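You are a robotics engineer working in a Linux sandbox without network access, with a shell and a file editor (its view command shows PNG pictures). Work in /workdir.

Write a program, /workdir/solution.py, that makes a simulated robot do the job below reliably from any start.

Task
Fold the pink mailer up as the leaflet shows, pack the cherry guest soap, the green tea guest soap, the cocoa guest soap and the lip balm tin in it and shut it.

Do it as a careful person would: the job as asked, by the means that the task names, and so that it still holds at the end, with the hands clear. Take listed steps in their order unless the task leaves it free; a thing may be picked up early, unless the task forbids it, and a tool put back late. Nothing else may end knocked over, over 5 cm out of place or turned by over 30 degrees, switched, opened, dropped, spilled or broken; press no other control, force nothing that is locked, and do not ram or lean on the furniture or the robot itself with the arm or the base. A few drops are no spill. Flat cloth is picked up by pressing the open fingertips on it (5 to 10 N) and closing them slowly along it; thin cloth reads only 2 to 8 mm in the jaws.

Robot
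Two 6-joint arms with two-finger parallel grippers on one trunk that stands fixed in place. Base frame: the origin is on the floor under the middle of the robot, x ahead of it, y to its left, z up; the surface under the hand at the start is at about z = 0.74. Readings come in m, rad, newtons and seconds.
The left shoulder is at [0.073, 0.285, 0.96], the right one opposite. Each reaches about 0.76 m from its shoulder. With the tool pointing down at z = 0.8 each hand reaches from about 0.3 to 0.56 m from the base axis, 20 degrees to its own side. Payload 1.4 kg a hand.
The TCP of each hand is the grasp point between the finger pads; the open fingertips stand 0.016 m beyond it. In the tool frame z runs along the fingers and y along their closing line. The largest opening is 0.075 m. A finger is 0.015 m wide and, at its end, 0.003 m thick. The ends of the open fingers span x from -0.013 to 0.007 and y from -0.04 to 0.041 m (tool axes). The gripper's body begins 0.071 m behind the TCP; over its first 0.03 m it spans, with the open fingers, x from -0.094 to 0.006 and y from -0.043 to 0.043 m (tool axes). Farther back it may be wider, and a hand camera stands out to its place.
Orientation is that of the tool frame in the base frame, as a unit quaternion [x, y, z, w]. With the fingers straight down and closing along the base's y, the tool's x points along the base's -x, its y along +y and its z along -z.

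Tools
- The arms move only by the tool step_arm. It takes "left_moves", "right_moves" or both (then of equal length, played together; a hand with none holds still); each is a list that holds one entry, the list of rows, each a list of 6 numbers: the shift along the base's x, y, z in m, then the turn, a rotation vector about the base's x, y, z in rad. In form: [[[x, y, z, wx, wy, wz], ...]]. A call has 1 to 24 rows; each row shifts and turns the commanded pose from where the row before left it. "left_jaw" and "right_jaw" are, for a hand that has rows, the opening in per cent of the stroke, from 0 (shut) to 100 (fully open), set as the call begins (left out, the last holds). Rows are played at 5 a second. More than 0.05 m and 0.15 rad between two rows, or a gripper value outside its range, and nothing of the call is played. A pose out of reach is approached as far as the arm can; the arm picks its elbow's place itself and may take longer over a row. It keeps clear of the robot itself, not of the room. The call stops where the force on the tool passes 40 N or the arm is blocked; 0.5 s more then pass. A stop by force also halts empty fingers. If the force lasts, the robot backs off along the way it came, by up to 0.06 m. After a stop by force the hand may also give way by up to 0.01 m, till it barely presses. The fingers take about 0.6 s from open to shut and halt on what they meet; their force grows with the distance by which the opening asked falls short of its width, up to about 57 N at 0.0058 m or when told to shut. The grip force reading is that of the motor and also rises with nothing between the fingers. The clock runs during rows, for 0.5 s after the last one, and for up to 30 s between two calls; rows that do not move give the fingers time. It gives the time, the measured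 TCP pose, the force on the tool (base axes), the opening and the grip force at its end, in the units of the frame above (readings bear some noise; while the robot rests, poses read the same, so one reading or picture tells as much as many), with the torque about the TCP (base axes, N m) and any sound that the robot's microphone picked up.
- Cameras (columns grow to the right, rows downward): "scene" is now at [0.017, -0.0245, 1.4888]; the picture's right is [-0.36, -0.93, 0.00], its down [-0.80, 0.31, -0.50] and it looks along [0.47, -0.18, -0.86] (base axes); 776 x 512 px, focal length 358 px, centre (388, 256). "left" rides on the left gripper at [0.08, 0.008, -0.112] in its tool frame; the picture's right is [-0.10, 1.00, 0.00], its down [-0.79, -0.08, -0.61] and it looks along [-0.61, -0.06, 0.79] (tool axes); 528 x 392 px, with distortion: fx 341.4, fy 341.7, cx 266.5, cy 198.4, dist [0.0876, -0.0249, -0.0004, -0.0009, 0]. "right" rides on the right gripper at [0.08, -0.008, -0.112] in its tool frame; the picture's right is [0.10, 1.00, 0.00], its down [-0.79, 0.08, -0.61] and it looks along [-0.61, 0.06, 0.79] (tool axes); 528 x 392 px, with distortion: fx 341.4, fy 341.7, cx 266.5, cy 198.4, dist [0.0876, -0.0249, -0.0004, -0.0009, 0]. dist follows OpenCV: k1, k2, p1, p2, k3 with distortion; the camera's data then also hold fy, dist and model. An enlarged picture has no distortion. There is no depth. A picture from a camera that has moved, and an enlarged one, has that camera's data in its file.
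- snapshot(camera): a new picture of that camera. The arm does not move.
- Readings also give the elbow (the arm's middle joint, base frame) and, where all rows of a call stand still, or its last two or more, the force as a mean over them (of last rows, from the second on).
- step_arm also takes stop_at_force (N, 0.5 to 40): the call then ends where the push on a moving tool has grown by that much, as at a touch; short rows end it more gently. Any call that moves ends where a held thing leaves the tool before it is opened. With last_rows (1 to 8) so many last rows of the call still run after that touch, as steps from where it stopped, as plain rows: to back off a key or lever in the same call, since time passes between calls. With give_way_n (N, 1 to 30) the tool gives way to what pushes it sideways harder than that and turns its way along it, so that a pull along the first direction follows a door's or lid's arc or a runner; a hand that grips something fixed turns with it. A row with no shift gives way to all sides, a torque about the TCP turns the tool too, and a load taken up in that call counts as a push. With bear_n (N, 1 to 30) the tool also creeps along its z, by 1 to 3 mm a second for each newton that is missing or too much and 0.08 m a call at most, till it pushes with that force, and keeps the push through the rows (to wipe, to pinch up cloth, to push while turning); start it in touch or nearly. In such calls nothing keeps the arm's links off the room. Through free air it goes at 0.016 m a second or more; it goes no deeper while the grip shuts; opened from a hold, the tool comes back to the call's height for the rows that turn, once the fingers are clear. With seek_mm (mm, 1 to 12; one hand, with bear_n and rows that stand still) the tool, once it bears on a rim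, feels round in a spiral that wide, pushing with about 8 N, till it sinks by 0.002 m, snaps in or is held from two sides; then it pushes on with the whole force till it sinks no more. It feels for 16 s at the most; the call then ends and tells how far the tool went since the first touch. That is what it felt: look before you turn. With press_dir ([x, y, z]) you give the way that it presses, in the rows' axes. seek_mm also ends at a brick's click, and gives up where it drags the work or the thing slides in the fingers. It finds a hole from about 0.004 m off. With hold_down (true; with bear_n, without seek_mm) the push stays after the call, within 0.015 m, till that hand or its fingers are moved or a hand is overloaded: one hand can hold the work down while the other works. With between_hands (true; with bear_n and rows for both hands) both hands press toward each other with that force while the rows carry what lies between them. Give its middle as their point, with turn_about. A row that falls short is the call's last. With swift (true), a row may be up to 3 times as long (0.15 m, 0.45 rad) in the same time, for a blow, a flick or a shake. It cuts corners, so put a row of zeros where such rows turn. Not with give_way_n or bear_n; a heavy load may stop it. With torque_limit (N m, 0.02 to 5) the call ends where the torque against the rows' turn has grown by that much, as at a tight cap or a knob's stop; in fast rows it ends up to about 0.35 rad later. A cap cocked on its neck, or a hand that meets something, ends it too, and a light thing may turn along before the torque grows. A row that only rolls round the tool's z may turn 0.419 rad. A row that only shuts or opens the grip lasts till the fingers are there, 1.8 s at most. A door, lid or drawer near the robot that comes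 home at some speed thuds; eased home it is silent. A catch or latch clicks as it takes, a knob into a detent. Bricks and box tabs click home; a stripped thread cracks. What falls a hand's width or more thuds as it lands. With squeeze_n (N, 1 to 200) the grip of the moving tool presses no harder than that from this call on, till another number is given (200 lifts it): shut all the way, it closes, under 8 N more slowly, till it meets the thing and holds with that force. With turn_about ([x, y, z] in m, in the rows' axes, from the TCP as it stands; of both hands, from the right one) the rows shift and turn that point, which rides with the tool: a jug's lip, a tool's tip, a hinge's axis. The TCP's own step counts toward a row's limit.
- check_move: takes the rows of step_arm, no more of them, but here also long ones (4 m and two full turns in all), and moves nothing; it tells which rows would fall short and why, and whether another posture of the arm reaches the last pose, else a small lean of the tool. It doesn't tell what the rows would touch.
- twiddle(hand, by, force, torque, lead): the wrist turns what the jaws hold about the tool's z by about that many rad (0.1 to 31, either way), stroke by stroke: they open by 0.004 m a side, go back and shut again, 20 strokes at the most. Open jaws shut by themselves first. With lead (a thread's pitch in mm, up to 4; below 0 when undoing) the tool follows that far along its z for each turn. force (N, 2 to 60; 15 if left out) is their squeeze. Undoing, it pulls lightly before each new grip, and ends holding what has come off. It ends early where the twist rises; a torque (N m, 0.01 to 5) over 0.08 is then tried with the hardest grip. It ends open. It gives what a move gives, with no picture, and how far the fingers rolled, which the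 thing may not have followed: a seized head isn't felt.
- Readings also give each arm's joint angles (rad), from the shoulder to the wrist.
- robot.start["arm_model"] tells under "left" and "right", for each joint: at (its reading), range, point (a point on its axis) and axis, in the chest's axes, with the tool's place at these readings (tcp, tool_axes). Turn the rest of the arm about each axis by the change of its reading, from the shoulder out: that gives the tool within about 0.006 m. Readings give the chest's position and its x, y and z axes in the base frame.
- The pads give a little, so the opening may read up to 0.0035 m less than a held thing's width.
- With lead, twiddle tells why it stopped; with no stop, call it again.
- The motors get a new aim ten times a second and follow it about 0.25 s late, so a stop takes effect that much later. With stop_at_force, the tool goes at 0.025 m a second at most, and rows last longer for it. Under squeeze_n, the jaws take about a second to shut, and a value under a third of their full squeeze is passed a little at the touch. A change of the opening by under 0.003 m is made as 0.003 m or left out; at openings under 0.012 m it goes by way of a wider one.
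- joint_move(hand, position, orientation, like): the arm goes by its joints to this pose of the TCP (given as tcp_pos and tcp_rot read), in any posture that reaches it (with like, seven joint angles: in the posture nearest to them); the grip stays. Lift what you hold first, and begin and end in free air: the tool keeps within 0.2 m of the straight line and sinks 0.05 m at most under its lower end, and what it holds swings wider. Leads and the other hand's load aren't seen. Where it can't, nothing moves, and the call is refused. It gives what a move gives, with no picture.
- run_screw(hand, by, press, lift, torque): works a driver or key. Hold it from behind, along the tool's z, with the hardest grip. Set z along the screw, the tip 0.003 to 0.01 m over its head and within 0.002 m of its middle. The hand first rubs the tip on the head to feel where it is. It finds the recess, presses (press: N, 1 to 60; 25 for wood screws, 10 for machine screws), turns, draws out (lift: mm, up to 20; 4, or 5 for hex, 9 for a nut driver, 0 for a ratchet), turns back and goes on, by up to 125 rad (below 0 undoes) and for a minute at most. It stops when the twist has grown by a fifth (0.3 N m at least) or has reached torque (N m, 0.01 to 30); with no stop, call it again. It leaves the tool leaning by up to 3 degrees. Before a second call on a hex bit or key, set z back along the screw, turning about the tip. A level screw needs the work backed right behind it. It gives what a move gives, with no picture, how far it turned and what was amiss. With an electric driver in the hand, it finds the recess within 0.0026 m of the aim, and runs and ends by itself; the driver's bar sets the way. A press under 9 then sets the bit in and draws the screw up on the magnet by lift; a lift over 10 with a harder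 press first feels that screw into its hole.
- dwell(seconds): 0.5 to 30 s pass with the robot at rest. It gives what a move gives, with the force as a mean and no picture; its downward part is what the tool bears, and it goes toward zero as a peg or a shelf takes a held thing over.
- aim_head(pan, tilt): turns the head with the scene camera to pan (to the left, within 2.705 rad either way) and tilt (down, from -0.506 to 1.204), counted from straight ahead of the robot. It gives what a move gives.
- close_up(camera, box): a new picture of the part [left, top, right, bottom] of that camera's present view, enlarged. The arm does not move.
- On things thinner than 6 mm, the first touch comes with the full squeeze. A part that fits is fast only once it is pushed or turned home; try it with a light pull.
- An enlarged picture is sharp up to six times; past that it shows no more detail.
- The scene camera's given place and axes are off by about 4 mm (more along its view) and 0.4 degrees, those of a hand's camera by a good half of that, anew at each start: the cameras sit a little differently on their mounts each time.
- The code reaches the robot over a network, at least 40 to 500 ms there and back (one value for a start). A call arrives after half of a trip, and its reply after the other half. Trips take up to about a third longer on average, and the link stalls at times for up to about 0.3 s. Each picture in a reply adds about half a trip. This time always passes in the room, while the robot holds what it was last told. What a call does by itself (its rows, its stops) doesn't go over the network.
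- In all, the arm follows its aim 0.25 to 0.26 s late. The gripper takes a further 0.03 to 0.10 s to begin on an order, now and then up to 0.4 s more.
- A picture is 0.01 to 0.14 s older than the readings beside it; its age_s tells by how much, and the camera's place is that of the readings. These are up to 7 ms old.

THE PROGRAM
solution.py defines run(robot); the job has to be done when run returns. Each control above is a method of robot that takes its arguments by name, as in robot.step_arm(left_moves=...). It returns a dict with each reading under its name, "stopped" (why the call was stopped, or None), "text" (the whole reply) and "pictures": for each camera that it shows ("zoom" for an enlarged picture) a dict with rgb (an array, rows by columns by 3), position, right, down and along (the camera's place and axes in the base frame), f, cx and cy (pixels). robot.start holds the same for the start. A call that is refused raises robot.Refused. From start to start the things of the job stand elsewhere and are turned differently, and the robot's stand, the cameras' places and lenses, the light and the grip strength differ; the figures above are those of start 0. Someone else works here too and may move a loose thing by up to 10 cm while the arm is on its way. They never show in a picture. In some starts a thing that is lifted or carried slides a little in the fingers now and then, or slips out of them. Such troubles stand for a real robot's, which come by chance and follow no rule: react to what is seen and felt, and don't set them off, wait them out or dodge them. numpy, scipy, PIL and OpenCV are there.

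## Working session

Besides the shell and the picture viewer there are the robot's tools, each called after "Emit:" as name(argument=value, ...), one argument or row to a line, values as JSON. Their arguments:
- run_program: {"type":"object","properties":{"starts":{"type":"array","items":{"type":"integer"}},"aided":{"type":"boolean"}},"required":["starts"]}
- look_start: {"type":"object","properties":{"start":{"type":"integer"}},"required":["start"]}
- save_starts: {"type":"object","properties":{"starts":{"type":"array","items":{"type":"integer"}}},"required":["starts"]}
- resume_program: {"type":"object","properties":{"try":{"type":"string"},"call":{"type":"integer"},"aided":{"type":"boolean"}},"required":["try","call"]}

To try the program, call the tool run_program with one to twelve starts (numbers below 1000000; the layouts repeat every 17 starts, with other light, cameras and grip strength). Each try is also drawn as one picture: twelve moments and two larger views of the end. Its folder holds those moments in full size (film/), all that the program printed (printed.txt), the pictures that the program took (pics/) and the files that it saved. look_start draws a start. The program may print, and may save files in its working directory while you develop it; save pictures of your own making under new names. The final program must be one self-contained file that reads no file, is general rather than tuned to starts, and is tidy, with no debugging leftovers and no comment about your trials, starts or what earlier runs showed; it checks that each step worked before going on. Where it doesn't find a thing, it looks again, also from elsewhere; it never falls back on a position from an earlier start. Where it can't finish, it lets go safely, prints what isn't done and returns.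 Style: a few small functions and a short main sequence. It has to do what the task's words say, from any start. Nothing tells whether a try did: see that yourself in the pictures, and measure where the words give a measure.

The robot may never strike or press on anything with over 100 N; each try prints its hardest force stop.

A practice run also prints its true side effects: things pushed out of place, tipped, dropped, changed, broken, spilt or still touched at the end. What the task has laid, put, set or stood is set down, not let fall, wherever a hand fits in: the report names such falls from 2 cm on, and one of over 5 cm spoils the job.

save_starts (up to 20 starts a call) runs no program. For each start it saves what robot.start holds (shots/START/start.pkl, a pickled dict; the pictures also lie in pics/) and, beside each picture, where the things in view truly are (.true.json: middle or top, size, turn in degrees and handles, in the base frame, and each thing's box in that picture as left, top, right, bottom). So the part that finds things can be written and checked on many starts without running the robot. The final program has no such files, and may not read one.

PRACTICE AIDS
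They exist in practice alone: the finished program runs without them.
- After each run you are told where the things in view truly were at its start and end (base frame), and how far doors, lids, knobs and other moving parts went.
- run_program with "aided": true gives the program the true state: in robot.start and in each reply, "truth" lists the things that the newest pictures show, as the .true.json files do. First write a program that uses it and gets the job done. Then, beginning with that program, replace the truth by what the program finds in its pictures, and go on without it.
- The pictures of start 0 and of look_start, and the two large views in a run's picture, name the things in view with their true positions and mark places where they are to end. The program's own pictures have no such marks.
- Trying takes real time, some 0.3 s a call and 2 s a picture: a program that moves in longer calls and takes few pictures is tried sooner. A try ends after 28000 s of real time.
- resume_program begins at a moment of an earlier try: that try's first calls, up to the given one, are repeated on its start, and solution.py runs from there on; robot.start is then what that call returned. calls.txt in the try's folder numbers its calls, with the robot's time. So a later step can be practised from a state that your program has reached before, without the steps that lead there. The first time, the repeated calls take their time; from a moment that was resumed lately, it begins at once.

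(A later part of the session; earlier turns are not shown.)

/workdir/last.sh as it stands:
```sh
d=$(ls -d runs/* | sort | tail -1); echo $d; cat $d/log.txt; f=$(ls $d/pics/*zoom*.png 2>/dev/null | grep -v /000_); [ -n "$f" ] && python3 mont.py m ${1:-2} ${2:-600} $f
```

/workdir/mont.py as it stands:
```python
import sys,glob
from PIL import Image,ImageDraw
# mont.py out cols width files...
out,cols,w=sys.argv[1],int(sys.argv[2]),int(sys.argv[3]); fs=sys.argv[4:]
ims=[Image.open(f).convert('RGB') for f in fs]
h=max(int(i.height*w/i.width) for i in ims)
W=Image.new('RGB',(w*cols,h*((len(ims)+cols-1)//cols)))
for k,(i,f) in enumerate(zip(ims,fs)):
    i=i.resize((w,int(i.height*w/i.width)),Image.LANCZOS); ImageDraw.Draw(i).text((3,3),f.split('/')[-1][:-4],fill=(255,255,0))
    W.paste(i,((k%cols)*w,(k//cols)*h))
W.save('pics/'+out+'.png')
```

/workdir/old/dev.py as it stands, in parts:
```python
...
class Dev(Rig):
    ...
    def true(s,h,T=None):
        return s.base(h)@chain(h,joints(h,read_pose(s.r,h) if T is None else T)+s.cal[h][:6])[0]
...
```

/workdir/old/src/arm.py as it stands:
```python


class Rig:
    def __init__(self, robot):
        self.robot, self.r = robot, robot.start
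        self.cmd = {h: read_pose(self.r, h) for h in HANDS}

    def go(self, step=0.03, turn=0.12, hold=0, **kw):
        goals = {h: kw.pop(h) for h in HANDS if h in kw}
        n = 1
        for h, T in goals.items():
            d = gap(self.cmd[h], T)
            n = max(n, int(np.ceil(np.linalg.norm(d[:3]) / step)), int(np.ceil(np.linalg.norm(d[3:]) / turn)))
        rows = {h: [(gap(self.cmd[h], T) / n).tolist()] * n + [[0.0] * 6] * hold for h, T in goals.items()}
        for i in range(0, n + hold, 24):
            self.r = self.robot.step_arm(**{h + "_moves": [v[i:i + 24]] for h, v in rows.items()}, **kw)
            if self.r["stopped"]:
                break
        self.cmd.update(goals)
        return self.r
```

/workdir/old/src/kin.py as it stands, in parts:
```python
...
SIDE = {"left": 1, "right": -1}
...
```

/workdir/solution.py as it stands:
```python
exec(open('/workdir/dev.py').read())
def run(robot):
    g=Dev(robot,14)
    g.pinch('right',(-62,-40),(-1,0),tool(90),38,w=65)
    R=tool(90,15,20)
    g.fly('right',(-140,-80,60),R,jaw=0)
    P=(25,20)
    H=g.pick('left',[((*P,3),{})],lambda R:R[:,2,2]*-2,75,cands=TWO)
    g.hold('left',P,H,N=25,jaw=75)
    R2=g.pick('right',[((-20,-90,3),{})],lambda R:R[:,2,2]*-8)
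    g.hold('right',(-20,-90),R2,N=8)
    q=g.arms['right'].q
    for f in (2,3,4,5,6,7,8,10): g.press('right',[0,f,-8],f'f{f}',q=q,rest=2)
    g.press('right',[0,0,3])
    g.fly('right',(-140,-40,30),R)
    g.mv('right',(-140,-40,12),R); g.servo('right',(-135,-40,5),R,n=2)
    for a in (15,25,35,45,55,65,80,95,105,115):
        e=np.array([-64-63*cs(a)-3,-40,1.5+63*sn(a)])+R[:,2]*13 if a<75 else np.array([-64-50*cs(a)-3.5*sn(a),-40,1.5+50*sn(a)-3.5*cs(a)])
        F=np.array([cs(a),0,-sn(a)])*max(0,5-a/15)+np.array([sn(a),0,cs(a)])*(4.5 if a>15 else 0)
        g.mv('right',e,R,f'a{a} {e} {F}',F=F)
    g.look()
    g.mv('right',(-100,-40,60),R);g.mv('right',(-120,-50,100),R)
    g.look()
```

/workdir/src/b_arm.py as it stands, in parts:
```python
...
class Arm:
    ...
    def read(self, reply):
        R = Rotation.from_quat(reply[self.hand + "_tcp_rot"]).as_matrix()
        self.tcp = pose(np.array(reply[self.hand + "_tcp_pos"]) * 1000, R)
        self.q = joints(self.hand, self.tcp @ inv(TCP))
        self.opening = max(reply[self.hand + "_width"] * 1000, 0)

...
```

Emit:
run_program(
  starts=[14],
  aided=true,
)

```text
start 14: the program crashed; ended at 3 s after 1 calls; force stops 0; side effects: none; picture: runs/026_start14/film.png
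truly, at the start (base frame, m): pink mailer middle [0.412, -0.109, 0.741], turned -109.0 degrees; cherry guest soap middle [0.509, 0.232, 0.757], turned 64.0 degrees; pink mailer inside top [0.416, -0.11, 0.743], turned -109.0 degrees; green tea guest soap middle [0.419, 0.276, 0.757], turned 64.0 degrees; cocoa guest soap middle [0.371, -0.4, 0.757], turned -90.0 degrees; lip balm tin middle [0.471, -0.4, 0.757], turned -90.0 degrees; pink mailer right outer wall middle [0.367, -0.236, 0.741], turned to 0.0 degrees (shut 90.0, open 0.0); pink mailer right wall top middle [0.356, -0.269, 0.741], turned to 0.0 degrees (shut 90.0, open 0.0); pink mailer right inner wall middle [0.344, -0.302, 0.741], turned to 0.0 degrees (shut 90.0, open 0.0); pink mailer right back ear middle [0.458, -0.261, 0.741], turned to 0.0 degrees (shut 90.0, open 0.0); pink mailer right front ear middle [0.28, -0.199, 0.741], turned to -0.0 degrees (shut 90.0, open 0.0); sample board middle [0.421, -0.4, 0.744], turned -90.0 degrees; pink mailer back wall middle [0.502, -0.14, 0.741], turned to -0.0 degrees (shut 90.0, open 0.0); pink mailer front wall middle [0.322, -0.077, 0.741], turned to 0.0 degrees (shut 90.0, open 0.0); pink mailer right lid wing middle [0.554, -0.281, 0.741], turned to 0.0 degrees (shut 90.0, open 0.0); pink mailer left front ear middle [0.365, 0.044, 0.741], turned to -0.0 degrees (shut 90.0, open 0.0)
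truly, at the end (base frame, m): pink mailer middle [0.412, -0.109, 0.741], turned -109.0 degrees; cherry guest soap middle [0.509, 0.232, 0.757], turned 64.0 degrees; pink mailer inside top [0.416, -0.11, 0.743], turned -109.0 degrees; green tea guest soap middle [0.419, 0.276, 0.757], turned 64.0 degrees; cocoa guest soap middle [0.371, -0.4, 0.757], turned -90.0 degrees; lip balm tin middle [0.471, -0.4, 0.757], turned -90.0 degrees; pink mailer front wall middle [0.322, -0.077, 0.741], turned to 0.0 degrees (shut 90.0, open 0.0); pink mailer right front ear middle [0.28, -0.199, 0.741], turned to -0.0 degrees (shut 90.0, open 0.0); pink mailer right outer wall middle [0.367, -0.236, 0.741], turned to 0.0 degrees (shut 90.0, open 0.0); pink mailer right wall top middle [0.356, -0.269, 0.741], turned to 0.0 degrees (shut 90.0, open 0.0); pink mailer left front ear middle [0.365, 0.044, 0.741], turned to -0.0 degrees (shut 90.0, open 0.0); pink mailer right inner wall middle [0.344, -0.302, 0.741], turned to 0.0 degrees (shut 90.0, open 0.0); pink mailer back wall middle [0.502, -0.14, 0.741], turned to -0.0 degrees (shut 90.0, open 0.0); pink mailer left outer wall middle [0.456, 0.019, 0.741], turned to 0.0 degrees (shut 90.0, open 0.0); pink mailer right back ear middle [0.458, -0.261, 0.741], turned to 0.0 degrees (shut 90.0, open 0.0); pink mailer left wall top middle [0.468, 0.051, 0.741], turned to 0.0 degrees (shut 90.0, open 0.0)
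truly, parts that move: pink mailer right outer wall turns from 90 (shut) to 0 (open) degrees: 0 at the start, 0 to 0 on the way, 0 at the end; pink mailer right wall top turns from 90 (shut) to 0 (open) degrees: 0 at the start, 0 to 0 on the way, 0 at the end; pink mailer right inner wall turns from 90 (shut) to 0 (open) degrees: 0 at the start, 0 to 0 on the way, 0 at the end; pink mailer right back ear turns from 90 (shut) to 0 (open) degrees: 0 at the start, 0 to 0 on the way, 0 at the end; pink mailer right front ear turns from 90 (shut) to 0 (open) degrees: -0 at the start, -0 to -0 on the way, -0 at the end; pink mailer back wall turns from 90 (shut) to 0 (open) degrees: -0 at the start, -0 to -0 on the way, -0 at the end; pink mailer front wall turns from 90 (shut) to 0 (open) degrees: 0 at the start, 0 to 0 on the way, 0 at the end; pink mailer right lid wing turns from 90 (shut) to 0 (open) degrees: 0 at the start, 0 to 0 on the way, 0 at the end
Traceback (most recent call last):
  File "solution.py", line 4, in run
    g.pinch('right',(-62,-40),(-1,0),tool(90),38,w=65)
    ~~~~~~~^^^^^^^^^^^^^^^^^^^^^^^^^^^^^^^^^^^^^^^^^^^
  File "<string>", line 87, in pinch
  File "<string>", line 54, in fly
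  File "/workdir/src/e_rig.py", line 112, in travel
    if way is None or not self.go(hand, *way, jaw=jaw):
                          ~~~~~~~^^^^^^^^^^^^^^^^^^^^^
  File "/workdir/src/e_rig.py", line 73, in go
    return self.play({hand: path or [self.arms[hand].aim]}, **options)
           ~~~~~~~~~^^^^^^^^^^^^^^^^^^^^^^^^^^^^^^^^^^^^^^^^^^^^^^^^^^
  File "<string>", line 48, in play
  File "<string>", line 46, in note
_pickle.PicklingError: Can't pickle <class '<run_path>.Arm'>: import of module '<run_path>' failed
```

```bash
cd /workdir; sh last.sh 3 400
```

```text
runs/026_start14
1  r[-89.7 -40.7  34.7] P[-0.5  0.2 -0.7] w75.0/0  M([0.412, -0.109, 0.741], -109.0, 0)
```

```bash
cd /workdir && ls && ls runs | tail -5 && wc -l src/* dev.py solution.py
```

```text
cal_1.pkl
cal_14.pkl
calfit.py
caltest.py
dev.py
exp.py
fitcol.py
fitcol2.py
geo.py
last.sh
mont.py
offcal.py
old
pics
runs
shots
solution.py
src
start0
stiff.py
stiff2.py
stiff3.py
tab.py
022_start14
023_start14
024_start14
025_start14
026_start14
   55 src/a_math.py
  121 src/b_arm.py
   54 src/c_card.py
  113 src/e_rig.py
   96 dev.py
   23 solution.py
  462 total
```

```bash
cd /workdir && cat src/a_math.py src/b_arm.py src/c_card.py
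```

```text
import numpy as np
import cv2
from scipy.spatial.transform import Rotation

X, Y, Z = np.eye(3)
SIDE = {"left": 1, "right": -1}
OTHER = {"left": "right", "right": "left"}
TABLE = 740.0


def spin(v):
    return cv2.Rodrigues(np.asarray(v, float))[0]


def rot(axis, degrees):
    return spin(np.asarray(axis, float) / np.linalg.norm(axis) * np.radians(degrees))


def turns(axis, angle):
    """Rotation matrices about a coordinate axis, for an array of angles in rad."""
    R = np.zeros(np.shape(angle) + (3, 3))
    i, j = (axis + 1) % 3, (axis + 2) % 3
    R[..., axis, axis] = 1
    R[..., i, i] = R[..., j, j] = np.cos(angle)
    R[..., j, i] = np.sin(angle)
    R[..., i, j] = -R[..., j, i]
    return R


def pose(p, R=np.eye(3)):
    T = np.zeros(np.broadcast_shapes(np.shape(p)[:-1], np.shape(R)[:-2]) + (4, 4))
    T[..., :3, :3], T[..., :3, 3], T[..., 3, 3] = R, p, 1
    return T


def inv(T):
    return pose(-T[:3, :3].T @ T[:3, 3], T[:3, :3].T)


def apply(T, p):
    return np.asarray(p, float) @ T[:3, :3].T + T[:3, 3]


def about(point, R):
    """The turn R about a point."""
    return pose(point - R @ np.asarray(point, float), R)


def gap(A, B):
    """The shift and the rotation vector that lead from one pose to another."""
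    return np.r_[B[:3, 3] - A[:3, 3], Rotation.from_matrix(B[:3, :3] @ A[:3, :3].T).as_rotvec()]


def norm(v):
    return np.linalg.norm(v, axis=-1)


# The arms. The working point of a hand is the middle between its fingertips.
DOWN = np.diag([-1.0, 1.0, -1.0])
UPPER, FORE, CRANK, WRIST = 263.93, 245.0, 60.06, 74.73
TIP, TCP = np.array([44.0, 0.0, 181.56]), pose([0, 0, -16.0])
LOW = np.array([-2.583, -1.536, 0.5, -1.536, -1.536, -2.059])
HIGH = np.array([3.019, 2.059, 3.054, 1.536, 1.536, 2.059])
STIFFNESS = np.array([80, 80, 80, 10, 10, 10]) * 1000.0
FRICTION = np.radians([0.3, 0.8, 0.5, 0.5, 0.4, 0.3])
SHELF = np.array([[-1000, -520, 840], [190, 520, 895]])

# Spheres that cover an arm: link (6 hand, 3 wrist, 2 forearm), x, y, z, radius, and whether it rides on a finger.
# Those with a y have a twin on the other side.
BALLS = [(6, 0, 1, -5, 5, 1), (6, -1, 2, -15, 7, 1), (6, -4, 2, -26, 9, 1), (6, -17, 2, -26, 6, 1), (6, -3, 3, -42, 9, 1),
         (6, -16, 3, -42, 9, 1), (6, -30, 3, -40, 7, 1), (6, -4, 6, -60, 11, 1), (6, -24, 6, -60, 11, 1),
         (6, -46, 6, -58, 10, 1), (6, -6, 10, -80, 13, 1), (6, -35, 10, -78, 13, 1), (6, -62, 10, -76, 13, 1),
         (6, -85, 12, -79, 13, 1), (6, -10, 30, -100, 15, 0), (6, -44, 30, -100, 15, 0), (6, -82, 30, -101, 15, 0),
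         (6, -10, 0, -100, 15, 0), (6, -84, 0, -111, 20, 0), (6, -44, 0, -134, 31, 0), (6, -45, 0, -177, 33, 0),
         (6, 84, 0, -137, 20, 0), (6, 45, 0, -140, 10, 0), (6, 10, 0, -140, 10, 0),
         (3, -73, 0, 78, 30, 0), (3, -71, 0, 51, 30, 0), (3, -5, 0, 4, 49, 0),
         (2, -60, 0, 195, 38, 0), (2, -60, 0, 135, 37, 0), (2, -60, 0, 75, 40, 0)]
BALLS = np.array(BALLS + [(k, x, -y, z, r, -f) for k, x, y, z, r, f in BALLS if y], float)
RADII = BALLS[:, 4]
AT_TIP = (BALLS[:, 0] == 6) & (BALLS[:, 3] > -30)


def shoulder(hand):
    return np.array([60.0, 300.0 * SIDE[hand], 960.0])


def chain(hand, q):
    """The frames of the six joints and of the fingertips, for an array of joint angles."""
    s = SIDE[hand]
    steps = ((shoulder(hand), 2, -s), (20 * X, 1, 1), (UPPER * Z, 1, 1), ([-CRANK, 0, FORE], 1, 1),
             (WRIST * Z, 0, -s), (0 * Z, 2, -s))
    frames = [np.eye(4)]
    for k, (link, axis, sign) in enumerate(steps):
        frames.append(frames[-1] @ pose(link, turns(axis, sign * q[..., k])))
    return frames[1:] + [frames[-1] @ pose(TIP)]


def joints(hand, T):
    """The joint angles for an array of fingertip poses; out of reach, the elbow's angle falls under its range."""
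    s, R = SIDE[hand], T[..., :3, :3]
    w = T[..., :3, 3] - R @ TIP - shoulder(hand)
    yaw = np.arctan2(w[..., 1], w[..., 0])
    R = turns(2, -yaw) @ R
    pitch = np.arctan2(R[..., 0, 2], R[..., 2, 2]) % (2 * np.pi)
    R = turns(1, -pitch) @ R
    r, z = norm(w[..., :2]) - 20 - WRIST * np.sin(pitch), w[..., 2] - WRIST * np.cos(pitch)
    fore = np.hypot(FORE, CRANK)
    c = (r * r + z * z - UPPER ** 2 - fore ** 2) / (2 * UPPER * fore)
    bend = np.arccos(np.clip(c, -1, 1))
    q2 = np.arctan2(r, z) - np.arctan2(fore * np.sin(bend), UPPER + fore * np.cos(bend))
    q3 = bend + np.arctan2(CRANK, FORE) - np.maximum(c - 1, 0) * 10
    return np.stack([-s * yaw, q2, q3, pitch - q2 - q3, -s * np.arctan2(-R[..., 1, 2], R[..., 2, 2]),
                     -s * np.arctan2(-R[..., 0, 1], R[..., 0, 0])], -1)


def jacobian(hand, q, point=(0, 0, 0)):
    """How a point of the hand shifts (three columns) and the hand turns (three more) with each joint."""
    frames, s = chain(hand, q), SIDE[hand]
    axes = np.array([F[:3, :3] @ a for F, a in zip(frames, (-s * Z, Y, Y, Y, -s * X, -s * Z))])
    return np.c_[np.cross(axes, apply(frames[6], point) - np.array(frames)[:6, :3, 3]), axes]


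def spheres(hand, q, opening):
    frames, local = chain(hand, q), BALLS[:, 1:4] + np.outer(BALLS[:, 5], Y) * opening / 2
    centres = np.zeros(q.shape[:-1] + (len(BALLS), 3), np.float32)
    for k in (2, 3, 6):
        on = BALLS[:, 0] == k
        centres[..., on, :] = local[on] @ np.swapaxes(frames[k][..., :3, :3], -1, -2) + frames[k][..., None, :3, 3]
    return centres


def shelf_gap(centres):
    return (norm(np.maximum(0, np.maximum(SHELF[0] - centres, centres - SHELF[1]))) - RADII).min(-1)


def arm_gap(a, b):
    d = (a * a).sum(-1)[..., :, None] + (b * b).sum(-1)[..., None, :] - 2 * a @ np.swapaxes(b, -1, -2)
    return (np.sqrt(np.maximum(d, 0)) - RADII[:, None] - RADII).min((-1, -2))


class Arm:
    """One arm: its joints as read and as commanded, and the errors between what is read and what is true."""

    def __init__(self, hand, reply):
        self.hand, self.errors = hand, np.zeros(17)
        self.read(reply)
        self.aim = self.q

    def read(self, reply):
        R = Rotation.from_quat(reply[self.hand + "_tcp_rot"]).as_matrix()
        self.tcp = pose(np.array(reply[self.hand + "_tcp_pos"]) * 1000, R)
        self.q = joints(self.hand, self.tcp @ inv(TCP))
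        self.opening = max(reply[self.hand + "_width"] * 1000, 0)

    def stand(self, errors=None):
        e = self.errors if errors is None else errors
        return pose(e[12:15]) @ about(shoulder(self.hand), spin([e[15], e[16], 0]))

    def tip(self, q=None, errors=None):
        e = self.errors if errors is None else errors
        return self.stand(e) @ chain(self.hand, (self.q if q is None else q) + e[:6])[6]

    def solve(self, T):
        return joints(self.hand, inv(self.stand()) @ T) - self.errors[:6]

    def balls(self, q, opening):
        return apply(self.stand(), spheres(self.hand, q + self.errors[:6], opening))

    def leaning(self, q, force, point=(0, 0, 0), torque=(0, 0, 0)):
        """The command that makes the soft joints rest at q while the hand pushes with this force."""
        return q + jacobian(self.hand, q, point) @ np.r_[force, torque] / STIFFNESS

    def push(self):
        """The force with which the fingertips push, from how far the joints trail their command."""
        J = jacobian(self.hand, self.q)[:, :3]
        return np.linalg.lstsq(J / (STIFFNESS * FRICTION)[:, None], (self.aim - self.q) / FRICTION, rcond=None)[0]


# The mailer as a flat drawing: x toward the lid, y to the left, from the middle of its floor.
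# A panel is given by its parent, a point on its crease, the axis about which it folds up, and its outline.
CARD = 3.0
EAR = [(67.3, 100), (67.3, 156.8), (70.5, 160), (109.8, 160), (122.7, 137), (125.5, 100)]
PANELS = {
    "base": (None, None, None, [(-64, -103.2), (-64, 103.2), (64, 103.2), (64, -103.2)]),
    "front": ("base", (-64, 0), Y, [(-64, -101.3), (-127, -101.3), (-127, -10.3), (-121.5, -9), (-118, -5.5), (-116.5, 0),
                                    (-118, 5.5), (-121.5, 9), (-127, 10.3), (-127, 101.3), (-64, 101.3)]),
    "back": ("base", (64, 0), -Y, [(64, -101.3), (64, 101.3), (127.3, 101.3), (127.3, -101.3)]),
    "lid": ("back", (127.3, 0), -Y, [(127.3, -93.7), (127.3, 93.7), (252, 93.7), (252, -93.7)]),
    "tuck": ("lid", (251, 0), -Y, [(251, -88.3), (251, 88.3), (288, 88.3), (296, 86.7), (303, 82), (307.8, 75), (309.5, 67),
                                   (309.5, -67), (307.8, -75), (303, -82), (296, -86.7), (288, -88.3)]),
}
for _h, _s in SIDE.items():
    for _name, _parent, _v, _shape in (
            ("front ear", "front", 99.8, [(-u, v) for u, v in EAR]),
            ("back ear", "back", 99.8, EAR),
            ("outer", "base", 103.2, [(-64.2, 103.2), (-65.3, 110), (-65.3, 167.6), (65.3, 167.6), (65.3, 110), (64.2, 103.2)]),
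            ("top", _h + " outer", 166.4, [(-61.3, 166.4), (-61.2, 173.1), (61.2, 173.1), (61.3, 166.4)]),
            ("inner", _h + " top", 173.1, [(-61.2, 173.1), (-58.2, 234.5), (58.2, 234.5), (61.2, 173.1)]),
            ("wing", "lid", 91.4, [(129.8, 91.4), (131, 102), (135.5, 111), (143, 120), (153, 129), (166, 138), (182, 147),
                                   (226.2, 147), (246, 91.4)])):
        PANELS[f"{_h} {_name}"] = (_parent, (0, _s * _v), _s * X, [(u, _s * v) for u, v in _shape])
SLOTS = [[(a * 20.5, b * 95), (a * 20.5, b * 99.5), (a * 47, b * 99.5), (a * 47, b * 95)] for a in (1, -1) for b in (1, -1)]


def frames(M, angles):
    """Where each panel's part of the flat drawing lies, with the floor at M and the creases at these angles."""
    out = {}
    for name, (parent, at, axis, _) in PANELS.items():
        out[name] = out[parent] @ about([*at, CARD / 2], rot(axis, angles.get(name, 0.0))) if parent else M
    return out


def prism(outline, low, high):
    """The bounding planes (rows of normal and offset) of a convex prism: always eight sides, then its two faces."""
    hull = cv2.approxPolyDP(cv2.convexHull(np.float32(outline), clockwise=False), 2.0, True)[:, 0].astype(float)
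    d = np.roll(hull, -1, 0) - hull
    n = np.c_[d[:, 1], -d[:, 0]] / norm(d)[:, None]
    sides = np.c_[n, np.zeros(len(n)), -(n @ np.array(outline).T).max(1)]
    return np.r_[sides[np.arange(8) % len(sides)], [[0, 0, -1, low], [0, 0, 1, -high]]]


PRISMS = {name: prism(panel[3], 0, CARD) for name, panel in PANELS.items()}


def solid_gap(centres, radii, planes):
    """The least distance between the spheres and the prisms."""
    planes = np.float32(planes).transpose(1, 0, 2)
    d = planes[..., :3] @ np.float32(centres).reshape(-1, 3).T + planes[..., 3:]
    d = np.hypot(np.maximum(d[:8].max(0), 0), np.maximum(d[8:].max(0), 0)).min(0)
    return (d.reshape(centres.shape[:-1]) - radii).min(-1)
```

```bash
cd /workdir && cat src/e_rig.py dev.py solution.py last.sh
```

```text
class Trouble(Exception):
    pass


def tool(yaw, lean=0, toward=0):
    """Fingers down, turned by yaw, then leaned to point toward that azimuth (degrees)."""
    return rot(rot(Z, toward) @ -Y, lean) @ rot(Z, yaw) @ DOWN


ANY_WAY = np.array([tool(yaw, lean, toward) for lean in range(0, 91, 10) for toward in range(0, 360 if lean else 1, 20)
                    for yaw in range(0, 360, 15)])
MARGINS = np.array([6, 10, 8, 6, 12])


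class Rig:
    """The robot with what is known of its surroundings, and the ways to move among them."""

    def __init__(self, robot):
        self.robot, self.reply = robot, robot.start
        self.arms = {hand: Arm(hand, robot.start) for hand in SIDE}
        self.M, self.angles, self.clutter = None, {}, {}
        self.random = np.random.default_rng(0)

    def solids(self, angles={}, skip=()):
        parts = frames(self.M, {**self.angles, **angles}) if self.M is not None else {}
        return [PRISMS[name] @ inv(T) for name, T in parts.items() if name not in skip] + \
               [planes for name, planes in self.clutter.items() if name not in skip]

    def room(self, hand, q, opening, angles={}, skip=(), other=True, touching=True):
        """For joint angles: the slack to the joints' ends (degrees) and the gaps to shelf, table, things and other arm."""
        arm, mate = self.arms[hand], self.arms[OTHER[hand]]
        read, true = spheres(hand, q, opening), arm.balls(q, opening)
        use = ~AT_TIP if touching else RADII > 0
        gaps = [np.degrees(np.minimum(q - LOW, HIGH - q).min(-1)), np.minimum(shelf_gap(read), shelf_gap(true) + 5),
                (true[..., 2] - RADII)[..., use].min(-1) - TABLE, np.full(q.shape[:-1], 99.0), np.full(q.shape[:-1], 99.0)]
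        if solids := self.solids(angles, skip):
            gaps[3] = solid_gap(true[..., use, :], RADII[use], solids)
        if other:
            gaps[4] = np.minimum(arm_gap(read, spheres(mate.hand, mate.aim, mate.opening)),
                                 arm_gap(true, mate.balls(mate.q, mate.opening)) + 5)
        return np.stack(gaps, -1)

    def play(self, paths, step=30.0, turn=0.12, rest=0, **options):
        """Leads each given hand through its list of joint angles; returns whether all went as told."""
        rows = {}
        for hand, path in paths.items():
            arm, poses = self.arms[hand], []
            for a, b in zip([arm.aim] + list(path), path):
                fine = chain(hand, np.linspace(a, b, 9))[6] @ TCP
                d = np.array([gap(A, B) for A, B in zip(fine, fine[1:])])
                count = int(8 * max(norm(d[:, :3]).max() / step, norm(d[:, 3:]).max() / turn)) + 1
                poses += list(chain(hand, np.linspace(a, b, count + 1)[1:])[6] @ TCP)
            poses = [chain(hand, arm.aim)[6] @ TCP] + poses
            rows[hand] = [(gap(A, B) * [0.001, 0.001, 0.001, 1, 1, 1]).tolist() for A, B in zip(poses, poses[1:])]
            arm.aim = path[-1]
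        count = max(map(len, rows.values())) + rest
        for i in range(0, count, 24):
            moves = {hand + "_moves": [(r + [[0.0] * 6] * count)[i:min(i + 24, count)]] for hand, r in rows.items()}
            self.reply = self.robot.step_arm(**moves, **options)
            for arm in self.arms.values():
                arm.read(self.reply)
            if self.reply["stopped"] or any("out of reach" in key for key in self.reply):
                for hand in paths:
                    self.arms[hand].aim = self.arms[hand].q
                return False
        return True

    def go(self, hand, *path, jaw=None, **options):
        if jaw is not None:
            options[hand + "_jaw"] = float(np.clip(jaw / 0.75, 0, 100))
        return self.play({hand: path or [self.arms[hand].aim]}, **options)

    def route(self, hand, goal, opening, skip=()):
        """A clear way through joint space, by growing a tree from either end and then cutting corners."""
        start = self.arms[hand].aim
        ends = self.room(hand, np.array([start, goal]), opening, skip=skip, touching=False)
        weights = np.array([4, 4, 3, 2, 2, 1])

        def clear(a, b):
            q = np.linspace(a, b, int(norm((b - a) * weights) / 0.1) + 2)
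            need = MARGINS * [1, 1.5, 3, 3, 2]
            for end, at in zip(ends, (start, goal)):
                need = np.minimum(need, end - 1 + 12 * norm((q - at) * weights)[:, None])
            return (self.room(hand, q, opening, skip=skip, touching=False) >= need).all()

        trees, way = [[[start]], [[goal]]], [start, goal] if clear(start, goal) else None
        for k in range(600):
            if way:
                break
            mine, theirs = trees[k % 2], trees[1 - k % 2]
            to = np.clip(start + self.random.random() * (goal - start) + self.random.normal(0, 0.2 + k / 600, 6), LOW, HIGH)
            branch = min(mine, key=lambda b: norm((b[-1] - to) * weights))
            to = branch[-1] + (to - branch[-1]) * min(1, self.random.uniform(0.3, 1.5) / norm((to - branch[-1]) * weights))
            if clear(branch[-1], to):
                mine.append(branch + [to])
                near = min(theirs, key=lambda b: norm((b[-1] - to) * weights))
                if clear(to, near[-1]):
                    way = (mine[-1] + near[::-1])[::1 - 2 * (k % 2)]
        if not way:
            return None
        short = [0]
        while short[-1] < len(way) - 1:
            i = short[-1]
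            short.append(next(j for j in range(len(way) - 1, i, -1) if j == i + 1 or clear(way[i], way[j])))
        return [way[i] for i in short[1:]]

    def travel(self, hand, goal, jaw=None, skip=()):
        opening = self.arms[hand].opening
        way = self.route(hand, goal, opening if jaw is None else max(jaw, opening), skip)
        if way is None or not self.go(hand, *way, jaw=jaw):
            raise Trouble(f"the {hand} hand finds no clear way")
import glob,pickle,os,copy,time
for _f in sorted(glob.glob('/workdir/src/*.py')): exec(compile(open(_f).read(),_f,'exec'))
np.set_printoptions(precision=1,suppress=True,linewidth=200)
NM={'F':'front','B':'back','LID':'lid','T':'tuck','lo':'left outer','lt':'left top','li':'left inner','ro':'right outer','rt':'right top','ri':'right inner','lfe':'left front ear','rfe':'right front ear','lbe':'left back ear','rbe':'right back ear','lw':'left wing','rw':'right wing'}
SN={v:k for k,v in NM.items()}
def tname(n):
    n=n[12:].replace(' wall','').replace('lid wing','wing'); return 'tuck' if 'tuck' in n else n
def sn(a): return np.sin(np.radians(a))
def cs(a): return np.cos(np.radians(a))
def long(a): return {NM.get(k,k):v for k,v in a.items()}
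class Spy:
    def __init__(s,robot,n): s.robot,s.n,s.start,s.Refused=robot,n,robot.start,robot.Refused
    def __getattr__(s,k):
        def f(**kw):
            s.n+=1
            return getattr(s.robot,k)(**kw)
        return f
class Dev(Rig):
    def __init__(s,robot,start,resume=None):
        Rig.__init__(s,Spy(robot,resume[1] if resume else 0)); s.log=open('log.txt','w'); s.states={}; s.last=None
        cal=pickle.load(open(f'/workdir/cal_{start}.pkl','rb'))
        for h in SIDE: e=cal[h][:17].copy(); e[12:15]*=1e3; s.arms[h].errors=e
        if resume:
            st=pickle.load(open(f'/workdir/runs/{resume[0]}/states.pkl','rb')); s.states={k:v for k,v in st.items() if k<=resume[1]}
            s.arms,s.M,s.cam,s.angles,s.clutter=copy.deepcopy(s.states[max(s.states)])
        else: s.cam={k:v for k,v in robot.start['pictures']['scene'].items() if k!='rgb'}
        s.truth(robot.start)
    def truth(s,r):
        s.seen={}
        for t in r.get('truth') or []:
            if t['name']=='pink mailer': s.M=pose([*np.array(t['centre'][:2])*1e3,740],rot(Z,t['yaw']+90)); s.mt=(t['centre'],t['yaw'],t['tilt'])
            elif 'now' in t: s.seen[tname(t['name'])]=t['now']
            elif 'board' in t['name']: s.clutter[t['name']]=prism([(-40,-100),(40,-100),(40,100),(-40,100)],0,26)@inv(pose([*np.array(t['centre'][:2])*1e3,740],rot(Z,t['yaw'])))
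        s.changed={k:v for k,v in s.seen.items() if abs(v-s.angles.get(k,0))>.4}
        s.angles.update(s.changed)
    def at(s,h): return (inv(s.M)@s.arms[h].tip())[:3,3]
    def note(s,tag='',hands=()):
        o=f"{s.robot.n} {tag} "+' '.join(f"{h[0]}{s.at(h)} P{s.arms[h].push()@s.M[:3,:3]}"+(f" w{s.arms[h].opening:.1f}/{s.reply[h+'_finger_force']:.0f}" if s.arms[h].opening>1 else '') for h in hands)
        o+=' '+' '.join(f'{SN.get(k,k)}={v:g}' for k,v in s.changed.items())
        if s.last!=getattr(s,'mt',None): o+=f' M{s.mt}'; s.last=s.mt
        if hands:
            if s.reply['stopped']: o+=f" STOP {s.reply['stopped'][:110]}"
            for k,v in s.reply.items():
                if 'sound' in k or 'micro' in k or 'reach' in k or 'heard' in k: o+=f' [{k}: {v}]'
        print(o,file=s.log,flush=True)
        s.states[s.robot.n]=copy.deepcopy((s.arms,s.M,s.cam,s.angles,s.clutter)); pickle.dump(s.states,open('states.pkl','wb'))
    def play(s,paths,tag='',**kw):
        ok=Rig.play(s,paths,**kw); s.truth(s.reply); s.note(tag,list(paths))
        if any('out of reach' in k for k in s.reply): raise Exception('reach')
        return ok
    def q(s,h,p,R): return s.arms[h].solve(s.M@pose(p,R))
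    def mv(s,h,p,R,tag='',F=(0,0,0),**kw):
        return s.go(h,s.arms[h].leaning(s.q(h,p,R),s.M[:3,:3]@F),tag=tag,**kw)
    def fly(s,h,p,R,jaw=None): s.travel(h,s.q(h,p,R),jaw)
    def press(s,h,F,tag='press',q=None,**kw):
        a=s.arms[h]; s.go(h,a.leaning(a.q if q is None else q,s.M[:3,:3]@F),tag=tag,**kw)
    def servo(s,h,p,R,tag='',n=1,cap=12,**kw):
        a=s.arms[h]
        for i in range(n):
            s.go(h,s.q(h,p,R)+(a.aim-a.q)*(1 if i else .9),tag=tag,**kw)
            if norm(a.push())>cap: return False
            if norm(s.at(h)-p)<1.5: break
        return True
    def hold(s,h,p,R,N=20,jaw=0,up=30):
        s.fly(h,(*p,up),R,jaw); s.mv(h,(*p,6),R); s.mv(h,(*p,0),R,F=[0,0,-5]); s.press(h,[0,0,-N])
    def look(s,p=(0,0,30),half=130):
        c=s.cam; q=(apply(s.M,p)-np.array(c['position'])*1e3)@np.array([c['right'],c['down'],c['along']]).T; x,y=q[:2]/q[2]*c['f']+[c['cx'],c['cy']]; k=half/q[2]*c['f']
        s.truth(s.robot.close_up(camera='scene',box=[int(max(x-1.5*k,0)),int(max(y-k,0)),int(min(x+1.5*k,776)),int(min(y+k,512))])); s.note('look')
    def snap(s,c='scene'): s.truth(s.robot.snapshot(camera=c)); s.note('snap')
    def pt(s,name,p,**kw): return apply(frames(np.eye(4),{**s.angles,**long(kw)})[NM.get(name,name)],p)
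    def pick(s,h,keys,pref=None,opening=0,other=True,skip=(),cands=None):
        "keys: (tip, angles[, turn])"
        R=ANY_WAY if cands is None else np.array(cands)
        sc=np.zeros(len(R)) if pref is None else pref(R)
        idx=np.nonzero(sc>-50)[0]; m=np.full((len(idx),5),999.)
        for k in keys:
            P=k[0](R[idx]) if callable(k[0]) else k[0]
            m=np.minimum(m,s.room(h,s.q(h,P,(k[2] if len(k)>2 else np.eye(3))@R[idx]),opening,long(k[1]),[NM.get(k,k) for k in skip],other))
        v=np.minimum(m/[12,25,15,12,30],1).min(1)*10+sc[idx]+np.minimum(m/[30,50,30,30,60],1).sum(1)*.3
        i=v.argmax(); B=R[idx[i]]
        print('   pick',h,f'lean {np.degrees(np.arccos(-B[2,2])):.0f} toward {np.degrees(np.arctan2(B[1,2],B[0,2])):.0f} x-az {np.degrees(np.arctan2(B[1,0],B[0,0])):.0f}',m[i],file=s.log,flush=True)
        return B
    def pinch(s,h,A,d,R0,tilt,w=63,N=22,S=12,look=False,slide=8):
        "A: tip place of inner finger (2d), d: unit direction toward the edge"
        d=np.array([*d,0.]); ax=np.cross(d,Z); A=np.array([*A,3.]); arm=s.arms[h]
        def at(a,w,dz=0): Rt=rot(ax,a); return A+Rt@d*w/2+[0,0,dz],Rt@R0
        s.fly(h,*at(-2.5,w,30),jaw=75); s.servo(h,*at(-2.5,w,10),n=3)
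        s.mv(h,*at(-2.5,w,0),F=[0,0,-6]); s.mv(h,*at(-2.5,w,0),F=[0,0,-N])
        s.go(h,jaw=w-slide,rest=3,squeeze_n=200); s.go(h,jaw=0,rest=4,squeeze_n=S)
        w2=arm.opening; A=A+d*(w-w2-2); side=np.sign(R0[:,1]@d)
        for a in np.linspace(0,tilt,4)[1:]:
            s.go(h,arm.leaning(s.q(h,*at(a,w2+2)),[0,0,-N],[0,-side*w2/2,0],s.M[:3,:3]@ax*150),tag=f'tilt{a:.0f}',turn=.1)
        if look: s.look(at(0,w)[0],90)
        s.mv(h,*at(tilt,w2,3),'open',jaw=75,rest=2); 
        p,R=at(tilt,w2,10); s.mv(h,p-R[:,2]*25,R,'off')
TWO=[rot(Z,y)@rot(Y,l)@DOWN for y in range(0,360,15) for l in range(-50,51,10)]
exec(open('/workdir/dev.py').read())
def run(robot):
    g=Dev(robot,14)
    g.pinch('right',(-62,-40),(-1,0),tool(90),38,w=65)
    R=tool(90,15,20)
    g.fly('right',(-140,-80,60),R,jaw=0)
    P=(25,20)
    H=g.pick('left',[((*P,3),{})],lambda R:R[:,2,2]*-2,75,cands=TWO)
    g.hold('left',P,H,N=25,jaw=75)
    R2=g.pick('right',[((-20,-90,3),{})],lambda R:R[:,2,2]*-8)
    g.hold('right',(-20,-90),R2,N=8)
    q=g.arms['right'].q
    for f in (2,3,4,5,6,7,8,10): g.press('right',[0,f,-8],f'f{f}',q=q,rest=2)
    g.press('right',[0,0,3])
    g.fly('right',(-140,-40,30),R)
    g.mv('right',(-140,-40,12),R); g.servo('right',(-135,-40,5),R,n=2)
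    for a in (15,25,35,45,55,65,80,95,105,115):
        e=np.array([-64-63*cs(a)-3,-40,1.5+63*sn(a)])+R[:,2]*13 if a<75 else np.array([-64-50*cs(a)-3.5*sn(a),-40,1.5+50*sn(a)-3.5*cs(a)])
        F=np.array([cs(a),0,-sn(a)])*max(0,5-a/15)+np.array([sn(a),0,cs(a)])*(4.5 if a>15 else 0)
        g.mv('right',e,R,f'a{a} {e} {F}',F=F)
    g.look()
    g.mv('right',(-100,-40,60),R);g.mv('right',(-120,-50,100),R)
    g.look()
d=$(ls -d runs/* | sort | tail -1); echo $d; cat $d/log.txt; f=$(ls $d/pics/*zoom*.png 2>/dev/null | grep -v /000_); [ -n "$f" ] && python3 mont.py m ${1:-2} ${2:-600} $f
```

```bash
cd /workdir && python3 - <<'E'
s=open('dev.py').read()
s=s.replace("s.arms,s.M,s.cam,s.angles,s.clutter=copy.deepcopy(s.states[max(s.states)])","arms,s.M,s.cam,s.angles,s.clutter=copy.deepcopy(s.states[max(s.states)])\n            for h in SIDE: s.arms[h].__dict__.update(arms[h])")
s=s.replace("copy.deepcopy((s.arms,s.M,s.cam,s.angles,s.clutter))","copy.deepcopy(({h:vars(a) for h,a in s.arms.items()},s.M,s.cam,s.angles,s.clutter))")
open('dev.py','w').write(s)
E
python3 - <<'E'
import json,glob,numpy as np
for n in range(17):
    T={}
    for f in glob.glob(f'/workdir/shots/{n}/pics/*.true.json'):
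        d=json.load(open(f)); d=d['things'] if isinstance(d,dict) and 'things' in d else d
        for t in d: T[t['name']]=t
    m=T['pink mailer']; a=np.radians(m['yaw']+90); R=np.array([[np.cos(a),-np.sin(a)],[np.sin(a),np.cos(a)]])
    o=f"{n} x{m['centre'][0]:.3f} y{m['centre'][1]:.3f} a{m['yaw']+90:.0f} |"
    for k,t in sorted(T.items()):
        if 'board' in k or 'table' in k: o+=f" {k[:12]} {((np.array(t['centre'][:2])-m['centre'][:2])@R*1e3).round()} {t['yaw']-m['yaw']-90:.0f}"
    print(o)
E
```

```text
0 x0.461 y-0.183 a-6 | order board [-55. 316.] -82 sample board [ -26. -345.] -104
1 x0.461 y0.047 a22 | order board [134. 284.] -125
2 x0.305 y-0.045 a-18 |
3 x0.432 y-0.198 a16 | sample board [ -94. -287.] -106
4 x0.362 y-0.065 a-26 |
5 x0.294 y-0.122 a0 | order board [ 38. 345.] 7 sample board [ 100. -360.] 71
6 x0.466 y-0.187 a-2 | order board [  8. 311.] -88 sample board [  16. -313.] -88
7 x0.300 y-0.036 a-20 |
8 x0.317 y-0.068 a5 |
9 x0.384 y-0.077 a22 |
10 x0.471 y-0.100 a-24 |
11 x0.396 y-0.042 a-25 | sample board [ 108. -290.] -65
12 x0.326 y0.039 a-43 |
13 x0.373 y-0.160 a4 | sample board [ -12. -352.] 69
14 x0.412 y-0.109 a-19 | sample board [ 103. -272.] -71
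15 x0.446 y-0.094 a28 | sample board [-166. -258.] -118
16 x0.442 y-0.138 a-4 | order board [ 21. 329.] -106 sample board [  51. -309.] -86
```

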